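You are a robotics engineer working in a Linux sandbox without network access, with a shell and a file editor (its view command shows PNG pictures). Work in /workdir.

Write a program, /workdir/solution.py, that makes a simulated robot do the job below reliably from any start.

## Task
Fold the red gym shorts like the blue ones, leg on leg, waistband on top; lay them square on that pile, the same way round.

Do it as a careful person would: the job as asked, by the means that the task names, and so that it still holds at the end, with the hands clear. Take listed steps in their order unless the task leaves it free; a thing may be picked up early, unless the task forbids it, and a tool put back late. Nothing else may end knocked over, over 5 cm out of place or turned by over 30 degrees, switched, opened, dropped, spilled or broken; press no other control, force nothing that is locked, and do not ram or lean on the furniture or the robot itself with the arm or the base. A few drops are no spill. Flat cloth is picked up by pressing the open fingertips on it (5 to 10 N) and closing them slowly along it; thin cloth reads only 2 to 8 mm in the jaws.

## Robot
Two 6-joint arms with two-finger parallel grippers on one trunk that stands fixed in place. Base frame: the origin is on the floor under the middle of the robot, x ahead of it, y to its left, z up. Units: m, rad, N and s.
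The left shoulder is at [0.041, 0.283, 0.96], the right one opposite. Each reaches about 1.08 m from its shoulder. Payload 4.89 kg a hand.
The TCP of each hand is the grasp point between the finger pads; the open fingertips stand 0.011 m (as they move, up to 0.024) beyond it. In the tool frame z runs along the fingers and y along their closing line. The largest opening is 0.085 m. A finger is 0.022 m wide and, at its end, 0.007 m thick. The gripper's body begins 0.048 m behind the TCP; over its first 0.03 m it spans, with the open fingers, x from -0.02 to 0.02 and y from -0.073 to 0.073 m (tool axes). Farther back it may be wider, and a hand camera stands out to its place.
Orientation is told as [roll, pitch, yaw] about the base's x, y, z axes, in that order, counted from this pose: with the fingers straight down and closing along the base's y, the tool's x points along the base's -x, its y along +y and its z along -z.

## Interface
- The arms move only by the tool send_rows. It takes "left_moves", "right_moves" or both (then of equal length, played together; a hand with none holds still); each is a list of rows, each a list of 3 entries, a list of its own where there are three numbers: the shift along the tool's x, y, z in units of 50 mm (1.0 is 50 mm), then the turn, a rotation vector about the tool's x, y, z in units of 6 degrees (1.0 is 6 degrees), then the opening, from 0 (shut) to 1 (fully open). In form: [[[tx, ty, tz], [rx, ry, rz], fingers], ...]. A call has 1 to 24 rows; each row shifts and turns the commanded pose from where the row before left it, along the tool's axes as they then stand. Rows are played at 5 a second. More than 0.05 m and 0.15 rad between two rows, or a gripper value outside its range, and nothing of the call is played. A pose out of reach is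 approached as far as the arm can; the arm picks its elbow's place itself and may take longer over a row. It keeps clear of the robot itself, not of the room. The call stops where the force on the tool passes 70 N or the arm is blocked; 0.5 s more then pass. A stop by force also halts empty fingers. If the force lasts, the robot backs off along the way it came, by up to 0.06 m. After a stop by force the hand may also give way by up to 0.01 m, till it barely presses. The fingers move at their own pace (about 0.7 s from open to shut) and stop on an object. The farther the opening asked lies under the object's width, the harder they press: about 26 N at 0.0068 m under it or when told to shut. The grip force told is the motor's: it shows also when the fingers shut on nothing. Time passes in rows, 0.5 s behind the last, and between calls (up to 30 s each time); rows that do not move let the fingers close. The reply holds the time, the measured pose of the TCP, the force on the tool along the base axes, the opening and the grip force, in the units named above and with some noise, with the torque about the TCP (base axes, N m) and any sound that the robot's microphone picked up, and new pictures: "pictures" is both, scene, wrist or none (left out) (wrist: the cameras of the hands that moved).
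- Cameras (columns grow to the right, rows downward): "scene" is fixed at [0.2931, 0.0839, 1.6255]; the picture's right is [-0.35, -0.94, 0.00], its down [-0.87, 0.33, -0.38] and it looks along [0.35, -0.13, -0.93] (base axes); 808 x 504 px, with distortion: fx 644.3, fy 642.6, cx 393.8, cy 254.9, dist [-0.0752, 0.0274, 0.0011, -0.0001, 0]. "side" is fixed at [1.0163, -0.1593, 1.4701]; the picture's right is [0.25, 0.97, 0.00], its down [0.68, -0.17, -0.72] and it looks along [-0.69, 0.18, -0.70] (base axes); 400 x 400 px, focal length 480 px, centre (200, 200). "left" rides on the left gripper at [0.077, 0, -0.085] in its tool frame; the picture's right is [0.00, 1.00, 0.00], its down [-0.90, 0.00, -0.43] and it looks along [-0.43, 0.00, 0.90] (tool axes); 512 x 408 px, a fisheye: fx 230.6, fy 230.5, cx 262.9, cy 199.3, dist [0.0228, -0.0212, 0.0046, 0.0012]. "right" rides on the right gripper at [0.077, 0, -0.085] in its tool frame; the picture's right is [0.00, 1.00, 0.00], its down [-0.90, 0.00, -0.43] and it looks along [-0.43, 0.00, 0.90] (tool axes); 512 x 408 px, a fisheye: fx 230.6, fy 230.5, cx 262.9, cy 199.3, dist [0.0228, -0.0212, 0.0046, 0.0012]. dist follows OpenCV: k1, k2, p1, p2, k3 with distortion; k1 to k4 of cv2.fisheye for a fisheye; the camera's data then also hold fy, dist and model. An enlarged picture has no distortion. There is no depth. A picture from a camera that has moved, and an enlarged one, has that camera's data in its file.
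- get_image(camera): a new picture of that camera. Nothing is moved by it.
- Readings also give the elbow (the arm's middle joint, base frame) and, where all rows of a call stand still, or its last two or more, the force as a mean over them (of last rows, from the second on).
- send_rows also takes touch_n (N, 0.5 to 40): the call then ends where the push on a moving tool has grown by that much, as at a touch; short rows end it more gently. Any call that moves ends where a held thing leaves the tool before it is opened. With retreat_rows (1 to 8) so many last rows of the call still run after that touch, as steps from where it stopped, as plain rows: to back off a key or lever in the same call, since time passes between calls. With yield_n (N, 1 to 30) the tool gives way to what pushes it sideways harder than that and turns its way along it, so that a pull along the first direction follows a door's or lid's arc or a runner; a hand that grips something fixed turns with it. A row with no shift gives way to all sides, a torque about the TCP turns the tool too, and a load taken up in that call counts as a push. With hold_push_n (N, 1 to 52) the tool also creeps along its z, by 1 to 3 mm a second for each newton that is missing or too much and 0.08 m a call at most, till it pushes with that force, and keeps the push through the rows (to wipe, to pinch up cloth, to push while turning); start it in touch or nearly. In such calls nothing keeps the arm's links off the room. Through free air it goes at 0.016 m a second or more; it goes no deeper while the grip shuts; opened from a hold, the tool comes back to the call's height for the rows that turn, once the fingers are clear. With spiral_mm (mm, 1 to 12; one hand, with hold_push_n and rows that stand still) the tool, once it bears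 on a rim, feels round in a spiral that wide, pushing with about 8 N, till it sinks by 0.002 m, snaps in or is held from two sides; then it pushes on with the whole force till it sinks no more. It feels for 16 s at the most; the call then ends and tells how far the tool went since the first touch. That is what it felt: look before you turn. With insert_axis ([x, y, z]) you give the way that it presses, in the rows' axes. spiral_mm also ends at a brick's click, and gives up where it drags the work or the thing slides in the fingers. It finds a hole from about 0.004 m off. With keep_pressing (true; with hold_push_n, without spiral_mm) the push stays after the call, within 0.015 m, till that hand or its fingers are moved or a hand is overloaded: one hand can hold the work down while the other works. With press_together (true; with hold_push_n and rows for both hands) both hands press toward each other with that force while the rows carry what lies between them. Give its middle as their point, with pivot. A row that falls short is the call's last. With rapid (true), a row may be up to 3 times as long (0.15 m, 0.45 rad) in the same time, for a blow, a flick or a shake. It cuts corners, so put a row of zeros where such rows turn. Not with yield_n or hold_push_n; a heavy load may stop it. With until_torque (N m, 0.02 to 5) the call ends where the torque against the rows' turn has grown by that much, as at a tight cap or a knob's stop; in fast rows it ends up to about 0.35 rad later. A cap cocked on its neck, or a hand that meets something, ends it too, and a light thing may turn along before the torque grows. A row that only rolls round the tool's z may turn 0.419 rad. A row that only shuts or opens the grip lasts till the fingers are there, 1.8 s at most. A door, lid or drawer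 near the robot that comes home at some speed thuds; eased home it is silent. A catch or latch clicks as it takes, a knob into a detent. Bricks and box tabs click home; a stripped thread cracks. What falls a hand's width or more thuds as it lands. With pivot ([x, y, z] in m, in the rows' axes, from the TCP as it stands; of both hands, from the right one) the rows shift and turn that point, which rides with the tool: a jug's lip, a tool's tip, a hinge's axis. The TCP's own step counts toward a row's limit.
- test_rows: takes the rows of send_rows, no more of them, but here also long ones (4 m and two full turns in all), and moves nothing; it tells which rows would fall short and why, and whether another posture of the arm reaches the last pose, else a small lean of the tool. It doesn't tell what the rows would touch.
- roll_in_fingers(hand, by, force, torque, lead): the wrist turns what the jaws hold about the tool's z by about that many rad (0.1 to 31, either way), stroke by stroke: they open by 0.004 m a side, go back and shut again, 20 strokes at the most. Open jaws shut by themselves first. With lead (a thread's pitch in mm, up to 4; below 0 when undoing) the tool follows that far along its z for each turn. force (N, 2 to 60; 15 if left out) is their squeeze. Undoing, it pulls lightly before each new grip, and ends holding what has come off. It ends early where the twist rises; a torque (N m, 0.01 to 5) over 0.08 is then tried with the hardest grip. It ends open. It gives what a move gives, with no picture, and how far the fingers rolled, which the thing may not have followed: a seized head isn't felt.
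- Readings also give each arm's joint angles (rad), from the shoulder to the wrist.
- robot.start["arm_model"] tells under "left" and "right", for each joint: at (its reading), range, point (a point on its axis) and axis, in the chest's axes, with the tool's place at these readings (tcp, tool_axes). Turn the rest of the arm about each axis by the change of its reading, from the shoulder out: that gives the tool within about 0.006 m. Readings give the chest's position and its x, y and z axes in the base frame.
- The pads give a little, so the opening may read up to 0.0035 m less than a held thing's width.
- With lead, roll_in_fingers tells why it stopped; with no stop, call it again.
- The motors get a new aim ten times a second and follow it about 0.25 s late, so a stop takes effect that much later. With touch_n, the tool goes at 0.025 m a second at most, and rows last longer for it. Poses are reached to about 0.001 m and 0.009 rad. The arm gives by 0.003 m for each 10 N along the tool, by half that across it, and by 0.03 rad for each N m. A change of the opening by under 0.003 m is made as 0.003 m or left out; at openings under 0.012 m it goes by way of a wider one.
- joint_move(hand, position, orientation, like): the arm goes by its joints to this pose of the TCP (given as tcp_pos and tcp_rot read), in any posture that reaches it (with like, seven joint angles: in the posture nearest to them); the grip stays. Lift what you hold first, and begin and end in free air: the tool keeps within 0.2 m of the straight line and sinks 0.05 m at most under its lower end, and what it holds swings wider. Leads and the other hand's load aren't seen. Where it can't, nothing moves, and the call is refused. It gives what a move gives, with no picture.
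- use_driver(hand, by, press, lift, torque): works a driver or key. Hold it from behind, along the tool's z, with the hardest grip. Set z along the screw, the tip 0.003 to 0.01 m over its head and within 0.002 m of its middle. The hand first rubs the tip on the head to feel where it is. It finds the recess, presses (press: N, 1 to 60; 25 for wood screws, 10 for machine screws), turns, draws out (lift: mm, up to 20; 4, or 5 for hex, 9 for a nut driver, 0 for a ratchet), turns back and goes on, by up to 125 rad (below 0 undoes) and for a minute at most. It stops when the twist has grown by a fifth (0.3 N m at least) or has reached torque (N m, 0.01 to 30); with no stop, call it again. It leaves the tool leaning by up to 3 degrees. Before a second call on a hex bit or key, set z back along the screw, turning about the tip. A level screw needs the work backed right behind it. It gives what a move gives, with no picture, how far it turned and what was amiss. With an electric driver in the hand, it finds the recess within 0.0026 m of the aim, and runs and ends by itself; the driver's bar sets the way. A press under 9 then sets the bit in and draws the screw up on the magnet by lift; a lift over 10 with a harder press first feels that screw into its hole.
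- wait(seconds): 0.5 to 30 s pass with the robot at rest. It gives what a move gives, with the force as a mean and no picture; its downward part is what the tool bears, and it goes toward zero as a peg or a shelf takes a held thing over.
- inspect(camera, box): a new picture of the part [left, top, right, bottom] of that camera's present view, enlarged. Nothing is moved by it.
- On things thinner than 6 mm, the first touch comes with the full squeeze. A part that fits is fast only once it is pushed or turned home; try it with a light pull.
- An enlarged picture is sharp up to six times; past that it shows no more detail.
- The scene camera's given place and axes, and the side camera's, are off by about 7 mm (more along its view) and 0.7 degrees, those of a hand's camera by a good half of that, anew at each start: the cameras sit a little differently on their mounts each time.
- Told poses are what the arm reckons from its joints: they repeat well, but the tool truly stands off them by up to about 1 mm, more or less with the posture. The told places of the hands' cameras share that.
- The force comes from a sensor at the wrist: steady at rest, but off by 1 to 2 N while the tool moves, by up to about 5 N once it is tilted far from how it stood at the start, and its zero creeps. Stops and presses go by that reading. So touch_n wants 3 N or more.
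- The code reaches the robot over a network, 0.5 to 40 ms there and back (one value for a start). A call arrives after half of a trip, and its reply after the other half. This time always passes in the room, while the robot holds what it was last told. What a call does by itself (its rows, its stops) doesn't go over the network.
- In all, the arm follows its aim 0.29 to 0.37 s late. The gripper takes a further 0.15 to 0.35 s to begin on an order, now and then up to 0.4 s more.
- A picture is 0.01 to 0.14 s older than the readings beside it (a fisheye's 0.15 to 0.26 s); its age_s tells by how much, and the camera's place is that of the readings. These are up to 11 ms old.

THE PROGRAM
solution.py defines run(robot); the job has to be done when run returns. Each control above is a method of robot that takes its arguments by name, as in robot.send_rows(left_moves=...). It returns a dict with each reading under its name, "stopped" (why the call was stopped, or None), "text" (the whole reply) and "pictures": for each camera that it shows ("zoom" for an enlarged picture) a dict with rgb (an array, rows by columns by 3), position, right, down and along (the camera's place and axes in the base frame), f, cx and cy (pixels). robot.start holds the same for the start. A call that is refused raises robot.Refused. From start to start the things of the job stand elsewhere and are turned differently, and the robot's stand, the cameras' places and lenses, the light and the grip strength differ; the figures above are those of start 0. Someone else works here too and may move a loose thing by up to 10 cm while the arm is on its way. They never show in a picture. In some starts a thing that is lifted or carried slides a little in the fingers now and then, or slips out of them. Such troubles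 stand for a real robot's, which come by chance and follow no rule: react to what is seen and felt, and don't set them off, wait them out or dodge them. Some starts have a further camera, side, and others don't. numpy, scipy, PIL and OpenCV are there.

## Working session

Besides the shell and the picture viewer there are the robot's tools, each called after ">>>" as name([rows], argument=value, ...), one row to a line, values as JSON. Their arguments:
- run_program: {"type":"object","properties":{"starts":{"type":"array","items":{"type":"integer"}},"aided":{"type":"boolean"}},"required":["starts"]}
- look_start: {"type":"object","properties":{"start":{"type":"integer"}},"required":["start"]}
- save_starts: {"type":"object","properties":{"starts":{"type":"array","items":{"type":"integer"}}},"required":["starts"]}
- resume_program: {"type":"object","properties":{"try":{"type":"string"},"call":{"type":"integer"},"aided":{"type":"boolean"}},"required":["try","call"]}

Start 0 reads:
t: 0.0
left_tcp_pos: [0.515, 0.2209, 1.022]
left_tcp_rot: [0.0, 0.0, 0.0]
left_contact_force: [0.0, 0.0, 0.0]
left_moment: [0.0, 0.0, 0.0]
left_grip_width: 0.0851
left_grip_force: 0.0
left_joint angles: [0.14, 0.012, 0.0, 1.871, 1.885, 1.571, 0.14]
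left_elbow: [0.0649, 0.412, 1.3852]
right_tcp_pos: [0.5602, -0.2359, 1.1107]
right_tcp_rot: [0.0, 0.0, 0.0]
right_contact_force: [0.0, 0.0, 0.0]
right_moment: [0.0, 0.0, 0.0]
right_grip_width: 0.0851
right_grip_force: 0.0
right_joint angles: [0.098, 0.059, 0.0, 1.592, 1.651, 1.571, 0.098]
right_elbow: [0.084, -0.4111, 1.3839]
chest position: [0.0001, 0.0001, 0.9599]
chest axes: [[1.0, 0.0, 0.0], [0.0, 1.0, 0.0], [0.0, 0.0, 1.0]]
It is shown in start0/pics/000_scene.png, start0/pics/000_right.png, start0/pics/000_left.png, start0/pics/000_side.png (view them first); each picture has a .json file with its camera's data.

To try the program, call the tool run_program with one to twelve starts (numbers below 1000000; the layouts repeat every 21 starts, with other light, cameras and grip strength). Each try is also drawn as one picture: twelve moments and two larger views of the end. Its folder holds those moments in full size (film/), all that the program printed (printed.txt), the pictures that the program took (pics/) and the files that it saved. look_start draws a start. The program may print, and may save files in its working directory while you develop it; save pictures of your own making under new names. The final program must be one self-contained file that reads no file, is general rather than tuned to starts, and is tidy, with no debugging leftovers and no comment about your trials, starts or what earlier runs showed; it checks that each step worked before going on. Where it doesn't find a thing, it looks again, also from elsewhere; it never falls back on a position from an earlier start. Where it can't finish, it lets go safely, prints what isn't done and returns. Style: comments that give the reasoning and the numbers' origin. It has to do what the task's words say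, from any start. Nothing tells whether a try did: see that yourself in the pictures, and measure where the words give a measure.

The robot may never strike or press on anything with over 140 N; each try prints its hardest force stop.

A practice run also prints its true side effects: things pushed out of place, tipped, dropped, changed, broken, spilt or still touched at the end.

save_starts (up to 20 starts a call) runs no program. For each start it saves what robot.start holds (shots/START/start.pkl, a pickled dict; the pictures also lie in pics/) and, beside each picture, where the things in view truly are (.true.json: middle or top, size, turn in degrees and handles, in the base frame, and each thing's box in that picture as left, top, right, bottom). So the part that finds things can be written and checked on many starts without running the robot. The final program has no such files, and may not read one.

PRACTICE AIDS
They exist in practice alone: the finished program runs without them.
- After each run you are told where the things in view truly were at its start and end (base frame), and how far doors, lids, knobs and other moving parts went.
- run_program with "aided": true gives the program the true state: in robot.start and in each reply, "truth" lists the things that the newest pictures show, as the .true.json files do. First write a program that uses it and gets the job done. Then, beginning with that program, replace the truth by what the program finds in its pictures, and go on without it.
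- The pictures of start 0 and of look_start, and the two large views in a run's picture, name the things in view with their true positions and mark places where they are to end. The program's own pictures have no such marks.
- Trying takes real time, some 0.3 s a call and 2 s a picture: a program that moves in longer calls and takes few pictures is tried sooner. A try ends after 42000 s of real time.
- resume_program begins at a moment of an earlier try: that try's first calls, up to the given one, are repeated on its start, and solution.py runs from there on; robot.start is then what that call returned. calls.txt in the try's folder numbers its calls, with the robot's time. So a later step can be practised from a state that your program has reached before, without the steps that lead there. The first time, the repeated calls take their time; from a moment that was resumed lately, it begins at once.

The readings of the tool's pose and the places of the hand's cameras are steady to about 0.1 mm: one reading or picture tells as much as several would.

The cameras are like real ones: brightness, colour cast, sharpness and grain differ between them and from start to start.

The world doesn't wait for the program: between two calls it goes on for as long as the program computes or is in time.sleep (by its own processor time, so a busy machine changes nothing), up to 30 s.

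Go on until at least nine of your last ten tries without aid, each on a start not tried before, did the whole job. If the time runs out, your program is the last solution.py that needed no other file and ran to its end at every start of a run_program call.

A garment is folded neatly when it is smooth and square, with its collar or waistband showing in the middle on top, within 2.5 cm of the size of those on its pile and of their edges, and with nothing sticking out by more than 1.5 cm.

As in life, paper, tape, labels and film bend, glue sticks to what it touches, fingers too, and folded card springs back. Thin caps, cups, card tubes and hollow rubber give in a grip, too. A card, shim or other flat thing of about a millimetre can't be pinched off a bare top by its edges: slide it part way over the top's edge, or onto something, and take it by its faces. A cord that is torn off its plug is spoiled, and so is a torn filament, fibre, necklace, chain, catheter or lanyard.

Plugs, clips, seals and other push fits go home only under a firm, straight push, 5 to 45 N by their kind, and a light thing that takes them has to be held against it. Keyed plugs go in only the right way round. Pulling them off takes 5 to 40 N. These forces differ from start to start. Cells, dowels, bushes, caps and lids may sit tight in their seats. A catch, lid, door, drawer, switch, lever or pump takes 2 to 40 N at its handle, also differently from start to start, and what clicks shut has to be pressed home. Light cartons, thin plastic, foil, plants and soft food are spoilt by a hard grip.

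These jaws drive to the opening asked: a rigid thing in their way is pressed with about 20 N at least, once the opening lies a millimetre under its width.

```bash
cd /workdir; ls -laR . | head -50; cat start0/pics/*.json; nproc; free -g; python -c "import cv2, scipy, numpy; print(cv2.__version__, scipy.__version__, numpy.__version__)"; pip list 2>/dev/null
```

```text
.:
total 16
drwxr-xr-x  4 agent agent 4096 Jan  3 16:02 .
drwxr-xr-x 22 root  root  4096 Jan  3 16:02 ..
drwxr-xr-x  2 agent agent 4096 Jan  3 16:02 pics
drwxr-xr-x  3 agent agent 4096 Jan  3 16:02 start0

./pics:
total 8
drwxr-xr-x 2 agent agent 4096 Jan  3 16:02 .
drwxr-xr-x 4 agent agent 4096 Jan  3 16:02 ..

./start0:
total 12
drwxr-xr-x 3 agent agent 4096 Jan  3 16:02 .
drwxr-xr-x 4 agent agent 4096 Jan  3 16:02 ..
drwxr-xr-x 2 agent agent 4096 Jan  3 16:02 pics

./start0/pics:
total 1352
drwxr-xr-x 2 agent agent   4096 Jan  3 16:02 .
drwxr-xr-x 3 agent agent   4096 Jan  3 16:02 ..
-rw-r--r-- 1 agent agent    272 Jan  1  1970 000_left.json
-rw-r--r-- 1 agent agent 251110 Jan  1  1970 000_left.png
-rw-r--r-- 1 agent agent    273 Jan  1  1970 000_right.json
-rw-r--r-- 1 agent agent 315377 Jan  1  1970 000_right.png
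-rw-r--r-- 1 agent agent    278 Jan  1  1970 000_scene.json
-rw-r--r-- 1 agent agent 531997 Jan  1  1970 000_scene.png
-rw-r--r-- 1 agent agent    197 Jan  1  1970 000_side.json
-rw-r--r-- 1 agent agent 254693 Jan  1  1970 000_side.png
{"position": [0.439, 0.2212, 1.1065], "right": [-0.0003, 1.0, -0.0011], "down": [0.9029, 0.0008, 0.4299], "along": [0.4299, -0.0008, -0.9029], "f": 230.6, "cx": 262.9, "cy": 199.3, "fy": 230.5, "dist": [0.0228, -0.0212, 0.0046, 0.0012], "model": "fisheye", "age_s": 0.258}{"position": [0.4848, -0.2357, 1.197], "right": [-0.0002, 1.0, -0.0009], "down": [0.9027, 0.0005, 0.4302], "along": [0.4302, -0.0007, -0.9027], "f": 230.6, "cx": 262.9, "cy": 199.3, "fy": 230.5, "dist": [0.0228, -0.0212, 0.0046, 0.0012], "model": "fisheye", "age_s": 0.215}{"position": [0.2931, 0.0839, 1.6255], "right": [-0.3538, -0.9353, 0.0], "down": [-0.8656, 0.3274, -0.3789], "along": [0.3544, -0.1341, -0.9254], "f": 644.3, "cx": 393.8, "cy": 254.9, "fy": 642.6, "dist": [-0.0752, 0.0274, 0.0011, -0.0001, 0], "model": "radial", "age_s": 0.048}{"position": [1.0163, -0.1593, 1.4701], "right": [0.2462, 0.9692, 0.0], "down": [0.6772, -0.172, -0.7154], "along": [-0.6934, 0.1761, -0.6987], "f": 480.5, "cx": 200.0, "cy": 200.0, "age_s": 0.036}2
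               total        used        free      shared  buff/cache   available
Mem:               3           0           3           0           0           3
Swap:              0           0           0
4.12.0 1.16.1 2.3.5
```

View /workdir/start0/pics/000_scene.png

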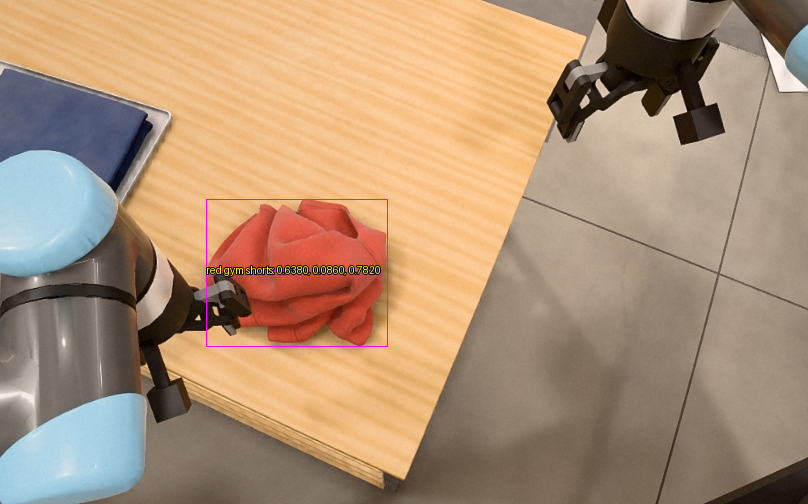

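View /workdir/start0/pics/000_right.png

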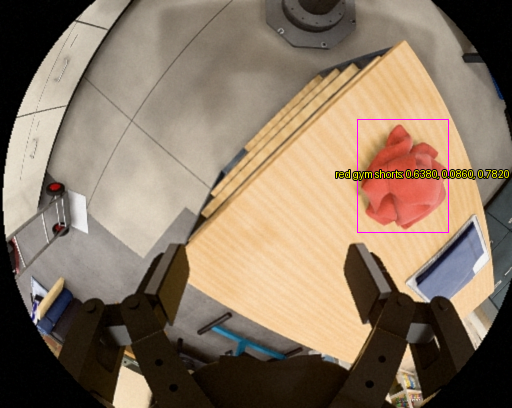

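View /workdir/start0/pics/000_left.png

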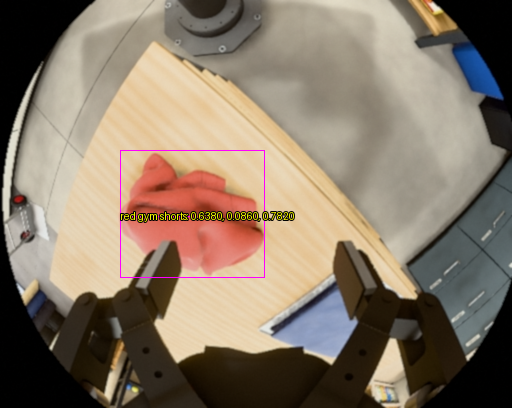

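View /workdir/start0/pics/000_side.png

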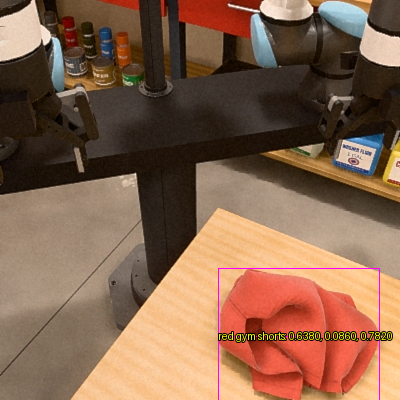

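>>> save_starts(starts=[0,1,2,3,4,5,6,7,8,9,10,11,12,13,14,15,16,17,18,19])

```text
shots/0: start.pkl, pics/000_scene.true.json, pics/000_right.true.json, pics/000_left.true.json, pics/000_side.true.json
shots/1: start.pkl, pics/000_scene.true.json, pics/000_right.true.json, pics/000_left.true.json, pics/000_side.true.json
shots/2: start.pkl, pics/000_scene.true.json, pics/000_right.true.json, pics/000_left.true.json, pics/000_side.true.json
shots/3: start.pkl, pics/000_scene.true.json, pics/000_right.true.json, pics/000_left.true.json, pics/000_side.true.json
shots/4: start.pkl, pics/000_scene.true.json, pics/000_right.true.json, pics/000_left.true.json, pics/000_side.true.json
shots/5: start.pkl, pics/000_scene.true.json, pics/000_right.true.json, pics/000_left.true.json, pics/000_side.true.json
shots/6: start.pkl, pics/000_scene.true.json, pics/000_right.true.json, pics/000_left.true.json, pics/000_side.true.json
shots/7: start.pkl, pics/000_scene.true.json, pics/000_right.true.json, pics/000_left.true.json, pics/000_side.true.json
shots/8: start.pkl, pics/000_scene.true.json, pics/000_right.true.json, pics/000_left.true.json, pics/000_side.true.json
shots/9: start.pkl, pics/000_scene.true.json, pics/000_right.true.json, pics/000_left.true.json, pics/000_side.true.json
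shots/10: start.pkl, pics/000_scene.true.json, pics/000_right.true.json, pics/000_left.true.json, pics/000_side.true.json
shots/11: start.pkl, pics/000_scene.true.json, pics/000_right.true.json, pics/000_left.true.json, pics/000_side.true.json
shots/12: start.pkl, pics/000_scene.true.json, pics/000_right.true.json, pics/000_left.true.json, pics/000_side.true.json
shots/13: start.pkl, pics/000_scene.true.json, pics/000_right.true.json, pics/000_left.true.json, pics/000_side.true.json
shots/14: start.pkl, pics/000_scene.true.json, pics/000_right.true.json, pics/000_left.true.json, pics/000_side.true.json
shots/15: start.pkl, pics/000_scene.true.json, pics/000_right.true.json, pics/000_left.true.json, pics/000_side.true.json
shots/16: start.pkl, pics/000_scene.true.json, pics/000_right.true.json, pics/000_left.true.json, pics/000_side.true.json
shots/17: start.pkl, pics/000_scene.true.json, pics/000_right.true.json, pics/000_left.true.json, pics/000_side.true.json
shots/18: start.pkl, pics/000_scene.true.json, pics/000_right.true.json, pics/000_left.true.json, pics/000_side.true.json
shots/19: start.pkl, pics/000_scene.true.json, pics/000_right.true.json, pics/000_left.true.json, pics/000_side.true.json
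```

>>> look_start(start=1)

```text
t: 0.0
left_tcp_pos: [0.4739, 0.0021, 1.1208]
left_tcp_rot: [-0.002, 0.0, 0.005]
left_contact_force: [0.0, 0.0, 0.0]
left_moment: [0.0, 0.0, 0.0]
left_grip_width: 0.085
left_grip_force: 0.0
left_joint angles: [0.559, 0.19, 0.0, 1.417, 1.609, 1.569, 0.564]
left_elbow: [0.124, 0.3709, 1.3771]
right_tcp_pos: [0.4253, -0.5311, 1.0482]
right_tcp_rot: [0.0, 0.0, 0.0]
right_contact_force: [0.0, 0.0, 0.0]
right_moment: [0.0, 0.0, 0.0]
right_grip_width: 0.085
right_grip_force: 0.1
right_joint angles: [-0.654, -0.304, 0.0, 2.068, 1.765, 1.571, -0.654]
right_elbow: [-0.037, -0.337, 1.3651]
chest position: [-0.0001, -0.0002, 0.9599]
chest axes: [[1.0, 0.0, 0.0], [0.0, 1.0, 0.0], [0.0, 0.0, 1.0]]
pictures: runs/002_start1/pics/000_scene.png, runs/002_start1/pics/000_right.png, runs/002_start1/pics/000_left.png, runs/002_start1/pics/000_side.png
```

```bash
cd /workdir; ls shots/0 shots/0/pics; cat shots/0/pics/*.true.json; echo; python -c "
import pickle
s=pickle.load(open('shots/0/start.pkl','rb'))
for k,v in s.items():
    if k=='pictures':
        for c,p in v.items(): print(c,{a:(b if a!='rgb' else b.shape) for a,b in p.items()})
    else: print(k,v)
"
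python - <<'E'
import cv2,numpy as np
for g in range(2):
    ims=[]
    for i in range(g*10,g*10+10):
        im=cv2.imread(f'shots/{i}/pics/000_scene.png')
        print(i,im.shape)
        im=cv2.resize(im,(606,378))
        cv2.putText(im,str(i),(10,30),0,1,(0,255,0),2)
        ims.append(im)
    ims+= [ims[0]*0]*2
    cv2.imwrite(f'pics/m{g}.png',np.vstack([np.hstack(ims[k:k+3]) for k in range(0,12,3)]))
E
```

```text
shots/0:
pics
start.pkl

shots/0/pics:
000_left.json
000_left.png
000_left.true.json
000_right.json
000_right.png
000_right.true.json
000_scene.json
000_scene.png
000_scene.true.json
000_side.json
000_side.png
000_side.true.json
{"time_s": 0.0, "things": [{"name": "red gym shorts", "centre": [0.638, 0.086, 0.782], "corners": [[0.653, -0.037, 0.787], [0.765, 0.133, 0.752], [0.607, 0.215, 0.758], [0.518, 0.043, 0.755]], "top_z": 0.863, "own_corners": [[0.657, 0.047, 0.751], [0.751, 0.127, 0.751], [0.691, 0.214, 0.756], [0.572, 0.159, 0.752]], "lies_open": 0.18, "neck": [0.683, 0.153, 0.751], "box": [120, 150, 264, 277]}]}{"time_s": 0.0, "things": [{"name": "red gym shorts", "centre": [0.638, 0.086, 0.782], "corners": [[0.653, -0.037, 0.787], [0.765, 0.133, 0.752], [0.607, 0.215, 0.758], [0.518, 0.043, 0.755]], "top_z": 0.863, "own_corners": [[0.657, 0.047, 0.751], [0.751, 0.127, 0.751], [0.691, 0.214, 0.756], [0.572, 0.159, 0.752]], "lies_open": 0.18, "neck": [0.683, 0.153, 0.751], "box": [357, 119, 448, 232]}]}{"time_s": 0.0, "things": [{"name": "red gym shorts", "centre": [0.638, 0.086, 0.782], "corners": [[0.653, -0.037, 0.787], [0.765, 0.133, 0.752], [0.607, 0.215, 0.758], [0.518, 0.043, 0.755]], "top_z": 0.863, "own_corners": [[0.657, 0.047, 0.751], [0.751, 0.127, 0.751], [0.691, 0.214, 0.756], [0.572, 0.159, 0.752]], "lies_open": 0.18, "neck": [0.683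, 0.153, 0.751], "box": [206, 199, 387, 346]}]}{"time_s": 0.0, "things": [{"name": "red gym shorts", "centre": [0.638, 0.086, 0.782], "corners": [[0.653, -0.037, 0.787], [0.765, 0.133, 0.752], [0.607, 0.215, 0.758], [0.518, 0.043, 0.755]], "top_z": 0.863, "own_corners": [[0.657, 0.047, 0.751], [0.751, 0.127, 0.751], [0.691, 0.214, 0.756], [0.572, 0.159, 0.752]], "lies_open": 0.18, "neck": [0.683, 0.153, 0.751], "box": [218, 268, 379, 400]}]}
stopped None
text t: 0.0
left_tcp_pos: [0.515, 0.2209, 1.022]
left_tcp_rot: [0.0, 0.0, 0.0]
left_contact_force: [0.0, 0.0, 0.0]
left_moment: [0.0, 0.0, 0.0]
left_grip_width: 0.0851
left_grip_force: 0.0
left_joint angles: [0.14, 0.012, 0.0, 1.871, 1.885, 1.571, 0.14]
left_elbow: [0.0649, 0.412, 1.3852]
right_tcp_pos: [0.5602, -0.2359, 1.1107]
right_tcp_rot: [0.0, 0.0, 0.0]
right_contact_force: [0.0, 0.0, 0.0]
right_moment: [0.0, 0.0, 0.0]
right_grip_width: 0.0851
right_grip_force: 0.0
right_joint angles: [0.098, 0.059, 0.0, 1.592, 1.651, 1.571, 0.098]
right_elbow: [0.084, -0.4111, 1.3839]
chest position: [0.0001, 0.0001, 0.9599]
chest axes: [[1.0, 0.0, 0.0], [0.0, 1.0, 0.0], [0.0, 0.0, 1.0]]
t 0.0
left_tcp_pos [0.515, 0.2209, 1.022]
left_tcp_rot [0.0, 0.0, 0.0]
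left_contact_force [0.0, 0.0, 0.0]
left_moment [0.0, 0.0, 0.0]
left_grip_width 0.0851
left_grip_force 0.0
left_joint angles [0.14, 0.012, 0.0, 1.871, 1.885, 1.571, 0.14]
left_elbow [0.0649, 0.412, 1.3852]
right_tcp_pos [0.5602, -0.2359, 1.1107]
right_tcp_rot [0.0, 0.0, 0.0]
right_contact_force [0.0, 0.0, 0.0]
right_moment [0.0, 0.0, 0.0]
right_grip_width 0.0851
right_grip_force 0.0
right_joint angles [0.098, 0.059, 0.0, 1.592, 1.651, 1.571, 0.098]
right_elbow [0.084, -0.4111, 1.3839]
chest position [0.0001, 0.0001, 0.9599]
chest axes [[1.0, 0.0, 0.0], [0.0, 1.0, 0.0], [0.0, 0.0, 1.0]]
scene {'position': array([0.2931, 0.0839, 1.6255]), 'right': array([-0.3538, -0.9353,  0.    ]), 'down': array([-0.8656,  0.3274, -0.3789]), 'along': array([ 0.3544, -0.1341, -0.9254]), 'f': 644.3, 'cx': 393.8, 'cy': 254.9, 'fy': 642.6, 'dist': array([-0.0752,  0.0274,  0.0011, -0.0001,  0.    ]), 'model': 'radial', 'age_s': 0.048, 'rgb': (504, 808, 3)}
right {'position': array([ 0.4848, -0.2357,  1.197 ]), 'right': array([-2.e-04,  1.e+00, -9.e-04]), 'down': array([9.027e-01, 5.000e-04, 4.302e-01]), 'along': array([ 4.302e-01, -7.000e-04, -9.027e-01]), 'f': 230.6, 'cx': 262.9, 'cy': 199.3, 'fy': 230.5, 'dist': array([ 0.0228, -0.0212,  0.0046,  0.0012]), 'model': 'fisheye', 'age_s': 0.215, 'rgb': (408, 512, 3)}
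left {'position': array([0.439 , 0.2212, 1.1065]), 'right': array([-3.0e-04,  1.0e+00, -1.1e-03]), 'down': array([9.029e-01, 8.000e-04, 4.299e-01]), 'along': array([ 4.299e-01, -8.000e-04, -9.029e-01]), 'f': 230.6, 'cx': 262.9, 'cy': 199.3, 'fy': 230.5, 'dist': array([ 0.0228, -0.0212,  0.0046,  0.0012]), 'model': 'fisheye', 'age_s': 0.258, 'rgb': (408, 512, 3)}
side {'position': array([ 1.0163, -0.1593,  1.4701]), 'right': array([0.2462, 0.9692, 0.    ]), 'down': array([ 0.6772, -0.172 , -0.7154]), 'along': array([-0.6934,  0.1761, -0.6987]), 'f': 480.5, 'cx': 200.0, 'cy': 200.0, 'age_s': 0.036, 'rgb': (400, 400, 3)}
arm_model {'left': {'at': [0.13928, 0.01309, 0.0, 1.87169, 1.88443, 1.57097, 0.13963], 'range': [[-2.96706, 2.96706], [-1.65806, 1.95477], [0.0, 0.0], [0.03491, 2.86234], [-1.15192, 4.76475], [-2.96706, 2.96706], [-3.05433, 3.05433]], 'point': [[0.06, 0.42, 0.0], [0.0408, 0.2833, 0.0], [0.0408, 0.2833, 0.0], [0.0645, 0.4123, 0.425], [0.4337, 0.3605, 0.3039], [0.4161, 0.2347, 0.3039], [0.5151, 0.2209, 0.2039]], 'axis': [[0.0, 0.0, -1.0], [0.1389, 0.9903, 0.0], [0.0, 0.0, 0.0], [0.1389, 0.9903, 0.0], [-0.1389, -0.9903, 0.0], [0.9903, -0.1389, -0.0002], [0.0002, -0.0001, 1.0]], 'slides': [False, False, False, False, False, False, False], 'tcp': [0.5151, 0.2209, 0.0619], 'tool_axes': [[-1.0, -0.0004, 0.0002], [-0.0004, 1.0, 0.0001], [-0.0002, 0.0001, -1.0]]}, 'right': {'at': [0.09861, 0.05847, 0.0, 1.59261, 1.65126, 1.5708, 0.09826], 'range': [[-2.96706, 2.96706], [-1.65806, 1.95477], [0.0, 0.0], [0.03491, 2.86234], [-1.15192, 4.76475], [-2.96706, 2.96706], [-3.05433, 3.05433]], 'point': [[0.06, -0.42, 0.0], [0.0464, -0.2827, 0.0], [0.0464, -0.2827, 0.0], [0.084, -0.4106, 0.4243], [0.4729, -0.3722, 0.3928], [0.4604, -0.2458, 0.3928], [0.5599, -0.2359, 0.2929]],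 'axis': [[0.0, 0.0, 1.0], [-0.0984, 0.9951, 0.0], [0.0, 0.0, 0.0], [-0.0984, 0.9951, 0.0], [0.0984, -0.9951, 0.0], [-0.9952, -0.0984, -0.0002], [0.0002, 0.0001, -1.0]], 'slides': [False, False, False, False, False, False, False], 'tcp': [0.56, -0.2359, 0.1508], 'tool_axes': [[-1.0, -0.0002, -0.0002], [-0.0002, 1.0, 0.0001], [0.0002, 0.0001, -1.0]]}}
0 (504, 808, 3)
1 (504, 808, 3)
2 (504, 808, 3)
3 (504, 808, 3)
4 (504, 808, 3)
5 (504, 808, 3)
6 (504, 808, 3)
7 (504, 808, 3)
8 (504, 808, 3)
9 (504, 808, 3)
10 (504, 808, 3)
11 (504, 808, 3)
12 (504, 808, 3)
13 (504, 808, 3)
14 (504, 808, 3)
15 (504, 808, 3)
16 (504, 808, 3)
17 (504, 808, 3)
18 (504, 808, 3)
19 (504, 808, 3)
```

View /workdir/pics/m0.png

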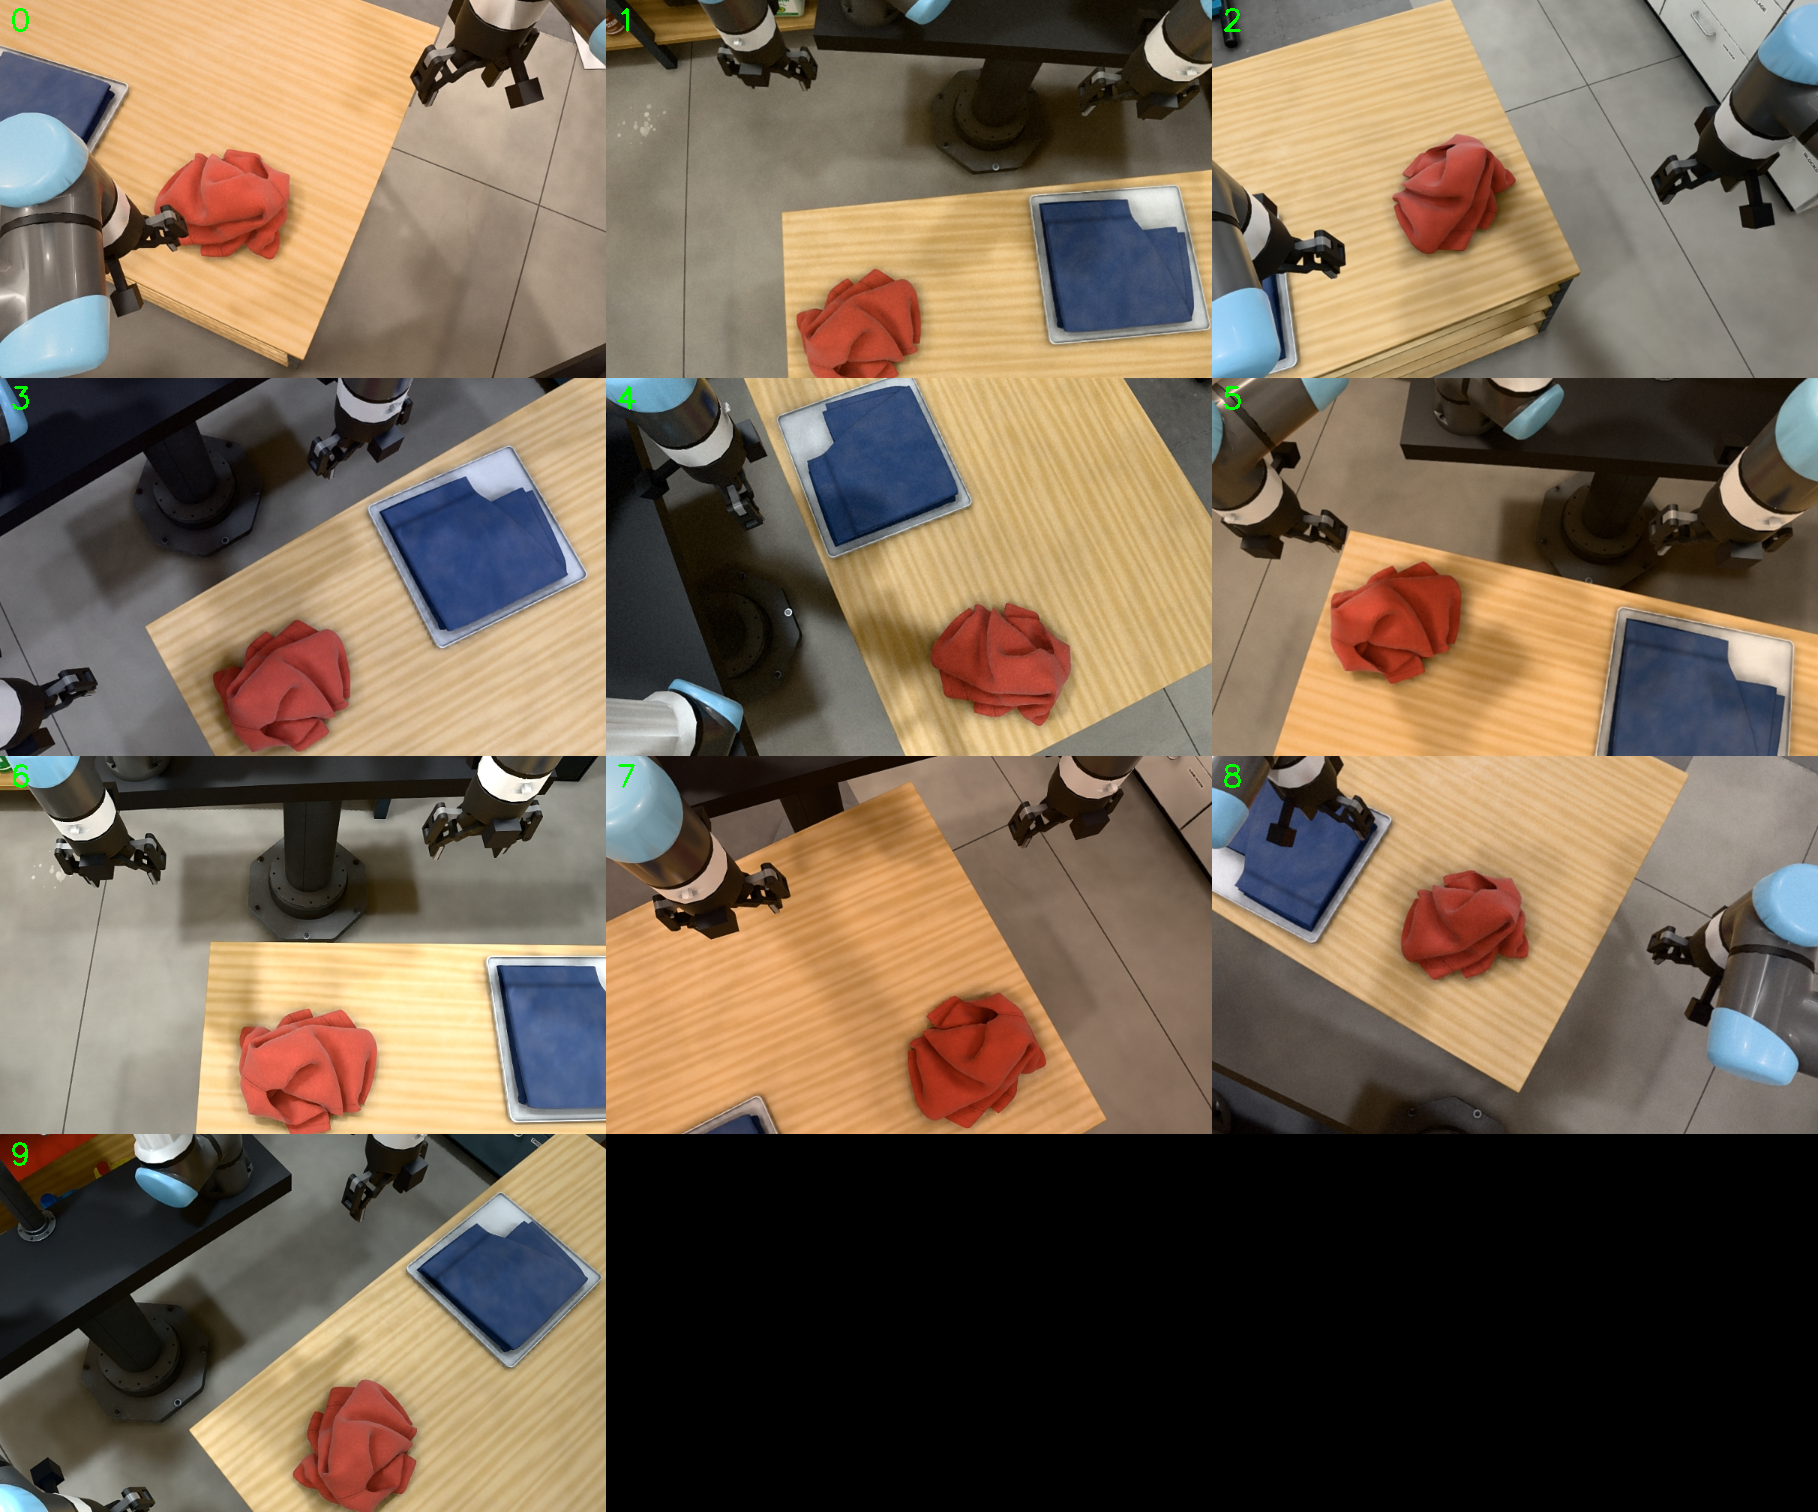

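View /workdir/pics/m1.png

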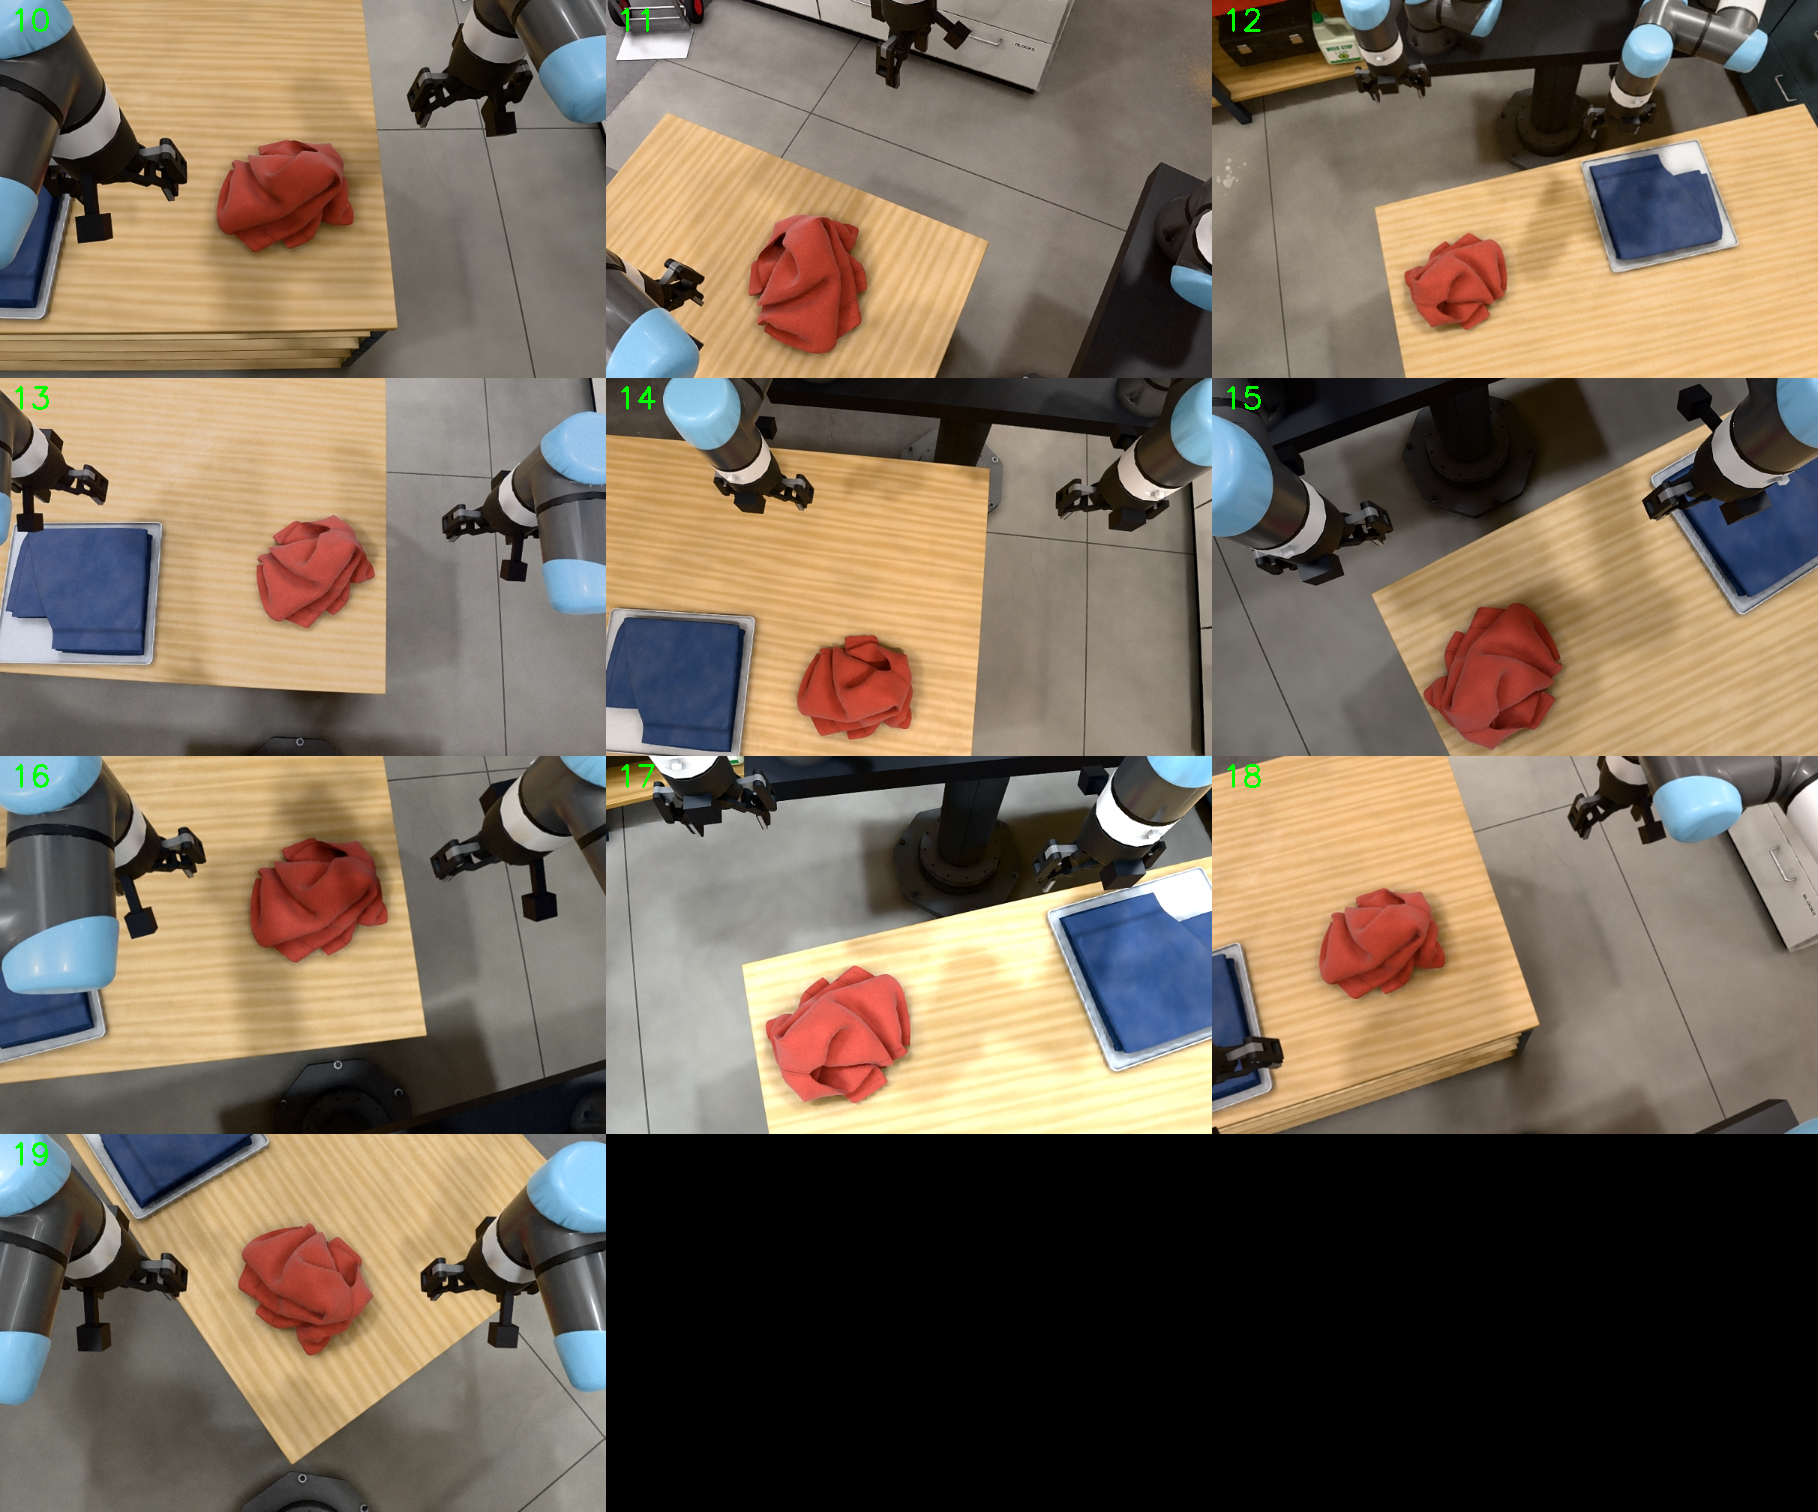

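```bash
cd /workdir; python - <<'E'
import json,glob,pickle,numpy as np
for i in range(20):
    names={}
    for f in glob.glob(f'shots/{i}/pics/*.true.json'):
        for t in json.load(open(f))['things']:
            names[t['name']]=t
    s=pickle.load(open(f'shots/{i}/start.pkl','rb'))
    print(i,list(s['pictures']),s['pictures']['scene']['position'],round(s['pictures']['scene']['f']),s['left_tcp_pos'],s['right_tcp_pos'],s['chest position'])
    for n,t in names.items():
        print('   ',n,{k:v for k,v in t.items() if k not in('name','box','corners')})
E
```

```text
0 ['scene', 'right', 'left', 'side'] [0.2931 0.0839 1.6255] 644 [0.515, 0.2209, 1.022] [0.5602, -0.2359, 1.1107] [0.0001, 0.0001, 0.9599]
    red gym shorts {'centre': [0.638, 0.086, 0.782], 'top_z': 0.863, 'own_corners': [[0.657, 0.047, 0.751], [0.751, 0.127, 0.751], [0.691, 0.214, 0.756], [0.572, 0.159, 0.752]], 'lies_open': 0.18, 'neck': [0.683, 0.153, 0.751]}
1 ['scene', 'right', 'left', 'side'] [ 0.7794 -0.2941  1.7186] 596 [0.4739, 0.0021, 1.1208] [0.4253, -0.5311, 1.0482] [-0.0001, -0.0002, 0.9599]
    red gym shorts {'centre': [0.828, -0.392, 0.782], 'top_z': 0.863, 'own_corners': [[0.872, -0.394, 0.751], [0.845, -0.273, 0.751], [0.74, -0.287, 0.756], [0.733, -0.417, 0.752]], 'lies_open': 0.19, 'neck': [0.79, -0.322, 0.751]}
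    folded blue shorts {'centre': [0.662, 0.17, 0.762], 'size': [0.317, 0.278, 0.016], 'yaw': 97.0, 'tilt': 0, 'foot_top_z': [0.751, 0.772]}
    linen tray {'centre': [0.651, 0.161, 0.756], 'size': [0.35, 0.32, 0.012], 'yaw': 98.0, 'tilt': 0, 'foot_top_z': [0.75, 0.762]}
2 ['scene', 'right', 'left', 'side'] [0.3478 0.2253 1.6687] 644 [0.5372, 0.4336, 1.1174] [0.5537, -0.0926, 1.1066] [0.0001, 0.0, 0.9599]
    red gym shorts {'centre': [0.778, 0.224, 0.782], 'top_z': 0.863, 'own_corners': [[0.822, 0.23, 0.751], [0.774, 0.344, 0.752], [0.673, 0.313, 0.756], [0.69, 0.183, 0.752]], 'lies_open': 0.19, 'neck': [0.728, 0.286, 0.751]}
3 ['scene', 'right', 'left', 'side'] [ 0.7436 -0.0639  1.6835] 644 [0.5333, 0.1728, 1.0723] [0.6065, -0.3469, 1.052] [0.0001, -0.0, 0.9601]
    red gym shorts {'centre': [0.744, -0.1, 0.782], 'top_z': 0.863, 'own_corners': [[0.779, -0.126, 0.751], [0.824, -0.01, 0.751], [0.729, 0.037, 0.756], [0.651, -0.067, 0.752]], 'lies_open': 0.19, 'neck': [0.751, -0.02, 0.751]}
    folded blue shorts {'centre': [0.736, 0.392, 0.762], 'size': [0.317, 0.278, 0.016], 'yaw': 80.0, 'tilt': 0, 'foot_top_z': [0.751, 0.772]}
    linen tray {'centre': [0.723, 0.392, 0.756], 'size': [0.35, 0.32, 0.012], 'yaw': 81.0, 'tilt': 0, 'foot_top_z': [0.75, 0.762]}
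4 ['scene', 'right', 'left', 'side'] [ 0.4632 -0.3809  1.7252] 644 [0.3833, -0.0611, 1.1031] [0.4221, -0.583, 1.0375] [-0.0002, 0.0, 0.96]
    red gym shorts {'centre': [0.668, -0.442, 0.782], 'top_z': 0.863, 'own_corners': [[0.711, -0.434, 0.751], [0.656, -0.322, 0.751], [0.557, -0.36, 0.756], [0.581, -0.488, 0.752]], 'lies_open': 0.19, 'neck': [0.614, -0.383, 0.751]}
    folded blue shorts {'centre': [0.622, 0.072, 0.762], 'size': [0.317, 0.278, 0.016], 'yaw': 86.0, 'tilt': 0, 'foot_top_z': [0.751, 0.772]}
    linen tray {'centre': [0.609, 0.066, 0.756], 'size': [0.35, 0.32, 0.012], 'yaw': 87.0, 'tilt': 0, 'foot_top_z': [0.75, 0.762]}
5 ['scene', 'right', 'left', 'side'] [ 0.6936 -0.2898  1.6919] 644 [0.4699, -0.0627, 1.118] [0.4777, -0.5884, 1.0494] [-0.0, -0.0001, 0.9601]
    red gym shorts {'centre': [0.527, -0.526, 0.782], 'top_z': 0.863, 'own_corners': [[0.569, -0.535, 0.751], [0.561, -0.411, 0.752], [0.455, -0.409, 0.756], [0.429, -0.536, 0.752]], 'lies_open': 0.19, 'neck': [0.499, -0.451, 0.751]}
    folded blue shorts {'centre': [0.659, 0.071, 0.762], 'size': [0.317, 0.278, 0.016], 'yaw': 82.0, 'tilt': 0, 'foot_top_z': [0.751, 0.772]}
    linen tray {'centre': [0.646, 0.067, 0.756], 'size': [0.35, 0.32, 0.012], 'yaw': 83.0, 'tilt': 0, 'foot_top_z': [0.75, 0.762]}
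6 ['scene', 'right', 'left', 'side'] [ 0.914  -0.1028  1.6555] 644 [0.535, 0.1676, 1.0769] [0.5195, -0.3436, 1.0168] [0.0001, 0.0, 0.96]
    red gym shorts {'centre': [0.78, -0.085, 0.782], 'top_z': 0.863, 'own_corners': [[0.818, -0.107, 0.751], [0.849, 0.014, 0.751], [0.749, 0.049, 0.756], [0.685, -0.064, 0.752]], 'lies_open': 0.18, 'neck': [0.778, -0.005, 0.751]}
7 ['scene', 'right', 'left', 'side'] [0.7882 0.0264 1.6891] 644 [0.5377, 0.3343, 1.0507] [0.5483, -0.116, 1.1005] [0.0002, 0.0, 0.9598]
    red gym shorts {'centre': [0.818, 0.172, 0.782], 'top_z': 0.863, 'own_corners': [[0.777, 0.184, 0.751], [0.773, 0.06, 0.751], [0.878, 0.047, 0.756], [0.916, 0.172, 0.752]], 'lies_open': 0.18, 'neck': [0.839, 0.094, 0.751]}
8 ['scene', 'right', 'left', 'side'] [ 0.3786 -0.0752  1.707 ] 644 [0.6175, 0.3183, 1.0355] [0.611, -0.2567, 1.0197] [0.0001, -0.0001, 0.9599]
    red gym shorts {'centre': [0.613, 0.109, 0.782], 'top_z': 0.863, 'own_corners': [[0.657, 0.109, 0.751], [0.623, 0.228, 0.751], [0.519, 0.21, 0.756], [0.519, 0.079, 0.752]], 'lies_open': 0.18, 'neck': [0.571, 0.177, 0.751]}
    folded blue shorts {'centre': [0.638, 0.556, 0.762], 'size': [0.317, 0.278, 0.016], 'yaw': 85.0, 'tilt': 0, 'foot_top_z': [0.751, 0.772]}
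    linen tray {'centre': [0.625, 0.552, 0.756], 'size': [0.35, 0.32, 0.012], 'yaw': 86.0, 'tilt': 0, 'foot_top_z': [0.75, 0.762]}
9 ['scene', 'right', 'left', 'side'] [0.7761 0.0676 1.7304] 644 [0.486, 0.4716, 1.099] [0.6373, -0.1283, 1.0444] [-0.0002, 0.0, 0.9601]
    red gym shorts {'centre': [0.746, 0.246, 0.782], 'top_z': 0.863, 'own_corners': [[0.789, 0.237, 0.751], [0.779, 0.361, 0.752], [0.673, 0.363, 0.756], [0.649, 0.234, 0.752]], 'lies_open': 0.19, 'neck': [0.718, 0.32, 0.751]}
10 ['scene', 'right', 'left', 'side'] [0.2639 0.0279 1.6042] 644 [0.5279, 0.1877, 1.0904] [0.6188, -0.2365, 1.0507] [0.0001, 0.0001, 0.96]
    red gym shorts {'centre': [0.658, -0.013, 0.782], 'top_z': 0.863, 'own_corners': [[0.697, -0.032, 0.751], [0.721, 0.09, 0.751], [0.619, 0.119, 0.756], [0.561, 0.002, 0.752]], 'lies_open': 0.19, 'neck': [0.651, 0.067, 0.751]}
11 ['scene', 'right', 'left', 'side'] [0.3651 0.1768 1.6553] 644 [0.6897, 0.2077, 1.0217] [0.638, -0.3135, 1.0536] [0.0002, 0.0, 0.9598]
    red gym shorts {'centre': [0.66, 0.005, 0.782], 'top_z': 0.863, 'own_corners': [[0.704, 0.003, 0.751], [0.676, 0.123, 0.751], [0.571, 0.11, 0.756], [0.566, -0.021, 0.752]], 'lies_open': 0.18, 'neck': [0.622, 0.074, 0.751]}
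    folded blue shorts {'centre': [0.524, 0.535, 0.762], 'size': [0.317, 0.278, 0.016], 'yaw': 90.0, 'tilt': 0, 'foot_top_z': [0.751, 0.772]}
12 ['scene', 'right', 'left', 'side'] [ 1.0394 -0.2959  1.9732] 644 [0.5606, -0.0136, 1.0499] [0.4575, -0.466, 1.0993] [-0.0, -0.0001, 0.9601]
    red gym shorts {'centre': [0.798, -0.404, 0.782], 'top_z': 0.863, 'own_corners': [[0.842, -0.411, 0.751], [0.828, -0.288, 0.752], [0.723, -0.289, 0.756], [0.701, -0.418, 0.752]], 'lies_open': 0.18, 'neck': [0.768, -0.33, 0.751]}
    folded blue shorts {'centre': [0.651, 0.163, 0.762], 'size': [0.317, 0.278, 0.016], 'yaw': 95.0, 'tilt': 0, 'foot_top_z': [0.751, 0.772]}
    linen tray {'centre': [0.639, 0.156, 0.756], 'size': [0.35, 0.32, 0.012], 'yaw': 96.0, 'tilt': 0, 'foot_top_z': [0.75, 0.762]}
13 ['scene', 'right', 'left', 'side'] [0.4018 0.0244 1.7661] 629 [0.6829, 0.3962, 1.068] [0.6418, -0.2583, 1.079] [-0.0002, 0.0002, 0.96]
    red gym shorts {'centre': [0.657, -0.016, 0.782], 'top_z': 0.863, 'own_corners': [[0.7, -0.014, 0.751], [0.66, 0.103, 0.751], [0.557, 0.079, 0.756], [0.565, -0.051, 0.752]], 'lies_open': 0.19, 'neck': [0.611, 0.049, 0.751]}
    folded blue shorts {'centre': [0.595, 0.512, 0.762], 'size': [0.317, 0.278, 0.016], 'yaw': 92.0, 'tilt': 0, 'foot_top_z': [0.751, 0.772]}
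    linen tray {'centre': [0.583, 0.507, 0.756], 'size': [0.35, 0.32, 0.012], 'yaw': 93.0, 'tilt': 0, 'foot_top_z': [0.75, 0.762]}
14 ['scene', 'right', 'left', 'side'] [ 0.7977 -0.1387  1.7345] 559 [0.5424, 0.141, 1.1048] [0.5539, -0.3781, 1.053] [0.0, -0.0, 0.9601]
    red gym shorts {'centre': [0.871, -0.212, 0.782], 'top_z': 0.863, 'own_corners': [[0.831, -0.193, 0.751], [0.808, -0.315, 0.751], [0.909, -0.345, 0.756], [0.967, -0.228, 0.752]], 'lies_open': 0.18, 'neck': [0.878, -0.292, 0.751]}
15 ['scene', 'right', 'left', 'side'] [ 0.6729 -0.1144  1.6546] 644 [0.5921, 0.1644, 1.0954] [0.4946, -0.2621, 1.084] [-0.0, -0.0001, 0.9599]
    red gym shorts {'centre': [0.725, -0.165, 0.782], 'top_z': 0.863, 'own_corners': [[0.769, -0.165, 0.751], [0.738, -0.045, 0.751], [0.633, -0.062, 0.756], [0.632, -0.193, 0.752]], 'lies_open': 0.19, 'neck': [0.684, -0.096, 0.751]}
    folded blue shorts {'centre': [0.614, 0.468, 0.762], 'size': [0.317, 0.278, 0.016], 'yaw': 99.0, 'tilt': 0, 'foot_top_z': [0.751, 0.772]}
16 ['scene', 'right', 'left', 'side'] [0.3945 0.055  1.6578] 644 [0.6082, 0.1899, 1.0627] [0.5187, -0.2126, 1.0668] [0.0, -0.0001, 0.9601]
    red gym shorts {'centre': [0.595, -0.047, 0.782], 'top_z': 0.863, 'own_corners': [[0.633, -0.068, 0.751], [0.66, 0.053, 0.751], [0.559, 0.086, 0.756], [0.498, -0.029, 0.752]], 'lies_open': 0.19, 'neck': [0.59, 0.032, 0.751]}
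17 ['scene', 'right', 'left', 'side'] [ 0.8005 -0.3123  1.6384] 644 [0.5581, -0.0462, 1.0567] [0.4071, -0.5037, 1.0386] [0.0, 0.0002, 0.9601]
    red gym shorts {'centre': [0.68, -0.416, 0.782], 'top_z': 0.863, 'own_corners': [[0.723, -0.423, 0.751], [0.711, -0.3, 0.752], [0.606, -0.3, 0.756], [0.583, -0.428, 0.752]], 'lies_open': 0.19, 'neck': [0.651, -0.341, 0.751]}
    folded blue shorts {'centre': [0.633, 0.215, 0.762], 'size': [0.317, 0.278, 0.016], 'yaw': 99.0, 'tilt': 0, 'foot_top_z': [0.751, 0.772]}
    linen tray {'centre': [0.623, 0.209, 0.756], 'size': [0.35, 0.32, 0.012], 'yaw': 100.0, 'tilt': 0, 'foot_top_z': [0.75, 0.762]}
18 ['scene', 'right', 'left', 'side'] [ 0.3824 -0.0751  1.7142] 644 [0.5138, 0.2239, 1.1081] [0.6902, -0.3762, 1.0484] [0.0002, 0.0, 0.96]
    red gym shorts {'centre': [0.737, 0.043, 0.782], 'top_z': 0.863, 'own_corners': [[0.772, 0.017, 0.751], [0.818, 0.132, 0.751], [0.724, 0.181, 0.756], [0.645, 0.076, 0.752]], 'lies_open': 0.19, 'neck': [0.745, 0.123, 0.751]}
19 ['scene', 'right', 'left', 'side'] [0.3254 0.0363 1.6406] 644 [0.5056, 0.2421, 1.0783] [0.5283, -0.1873, 1.0223] [-0.0001, 0.0001, 0.9599]
    red gym shorts {'centre': [0.613, 0.026, 0.782], 'top_z': 0.863, 'own_corners': [[0.62, -0.017, 0.751], [0.732, 0.035, 0.751], [0.697, 0.135, 0.756], [0.568, 0.113, 0.752]], 'lies_open': 0.18, 'neck': [0.673, 0.079, 0.751]}
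```

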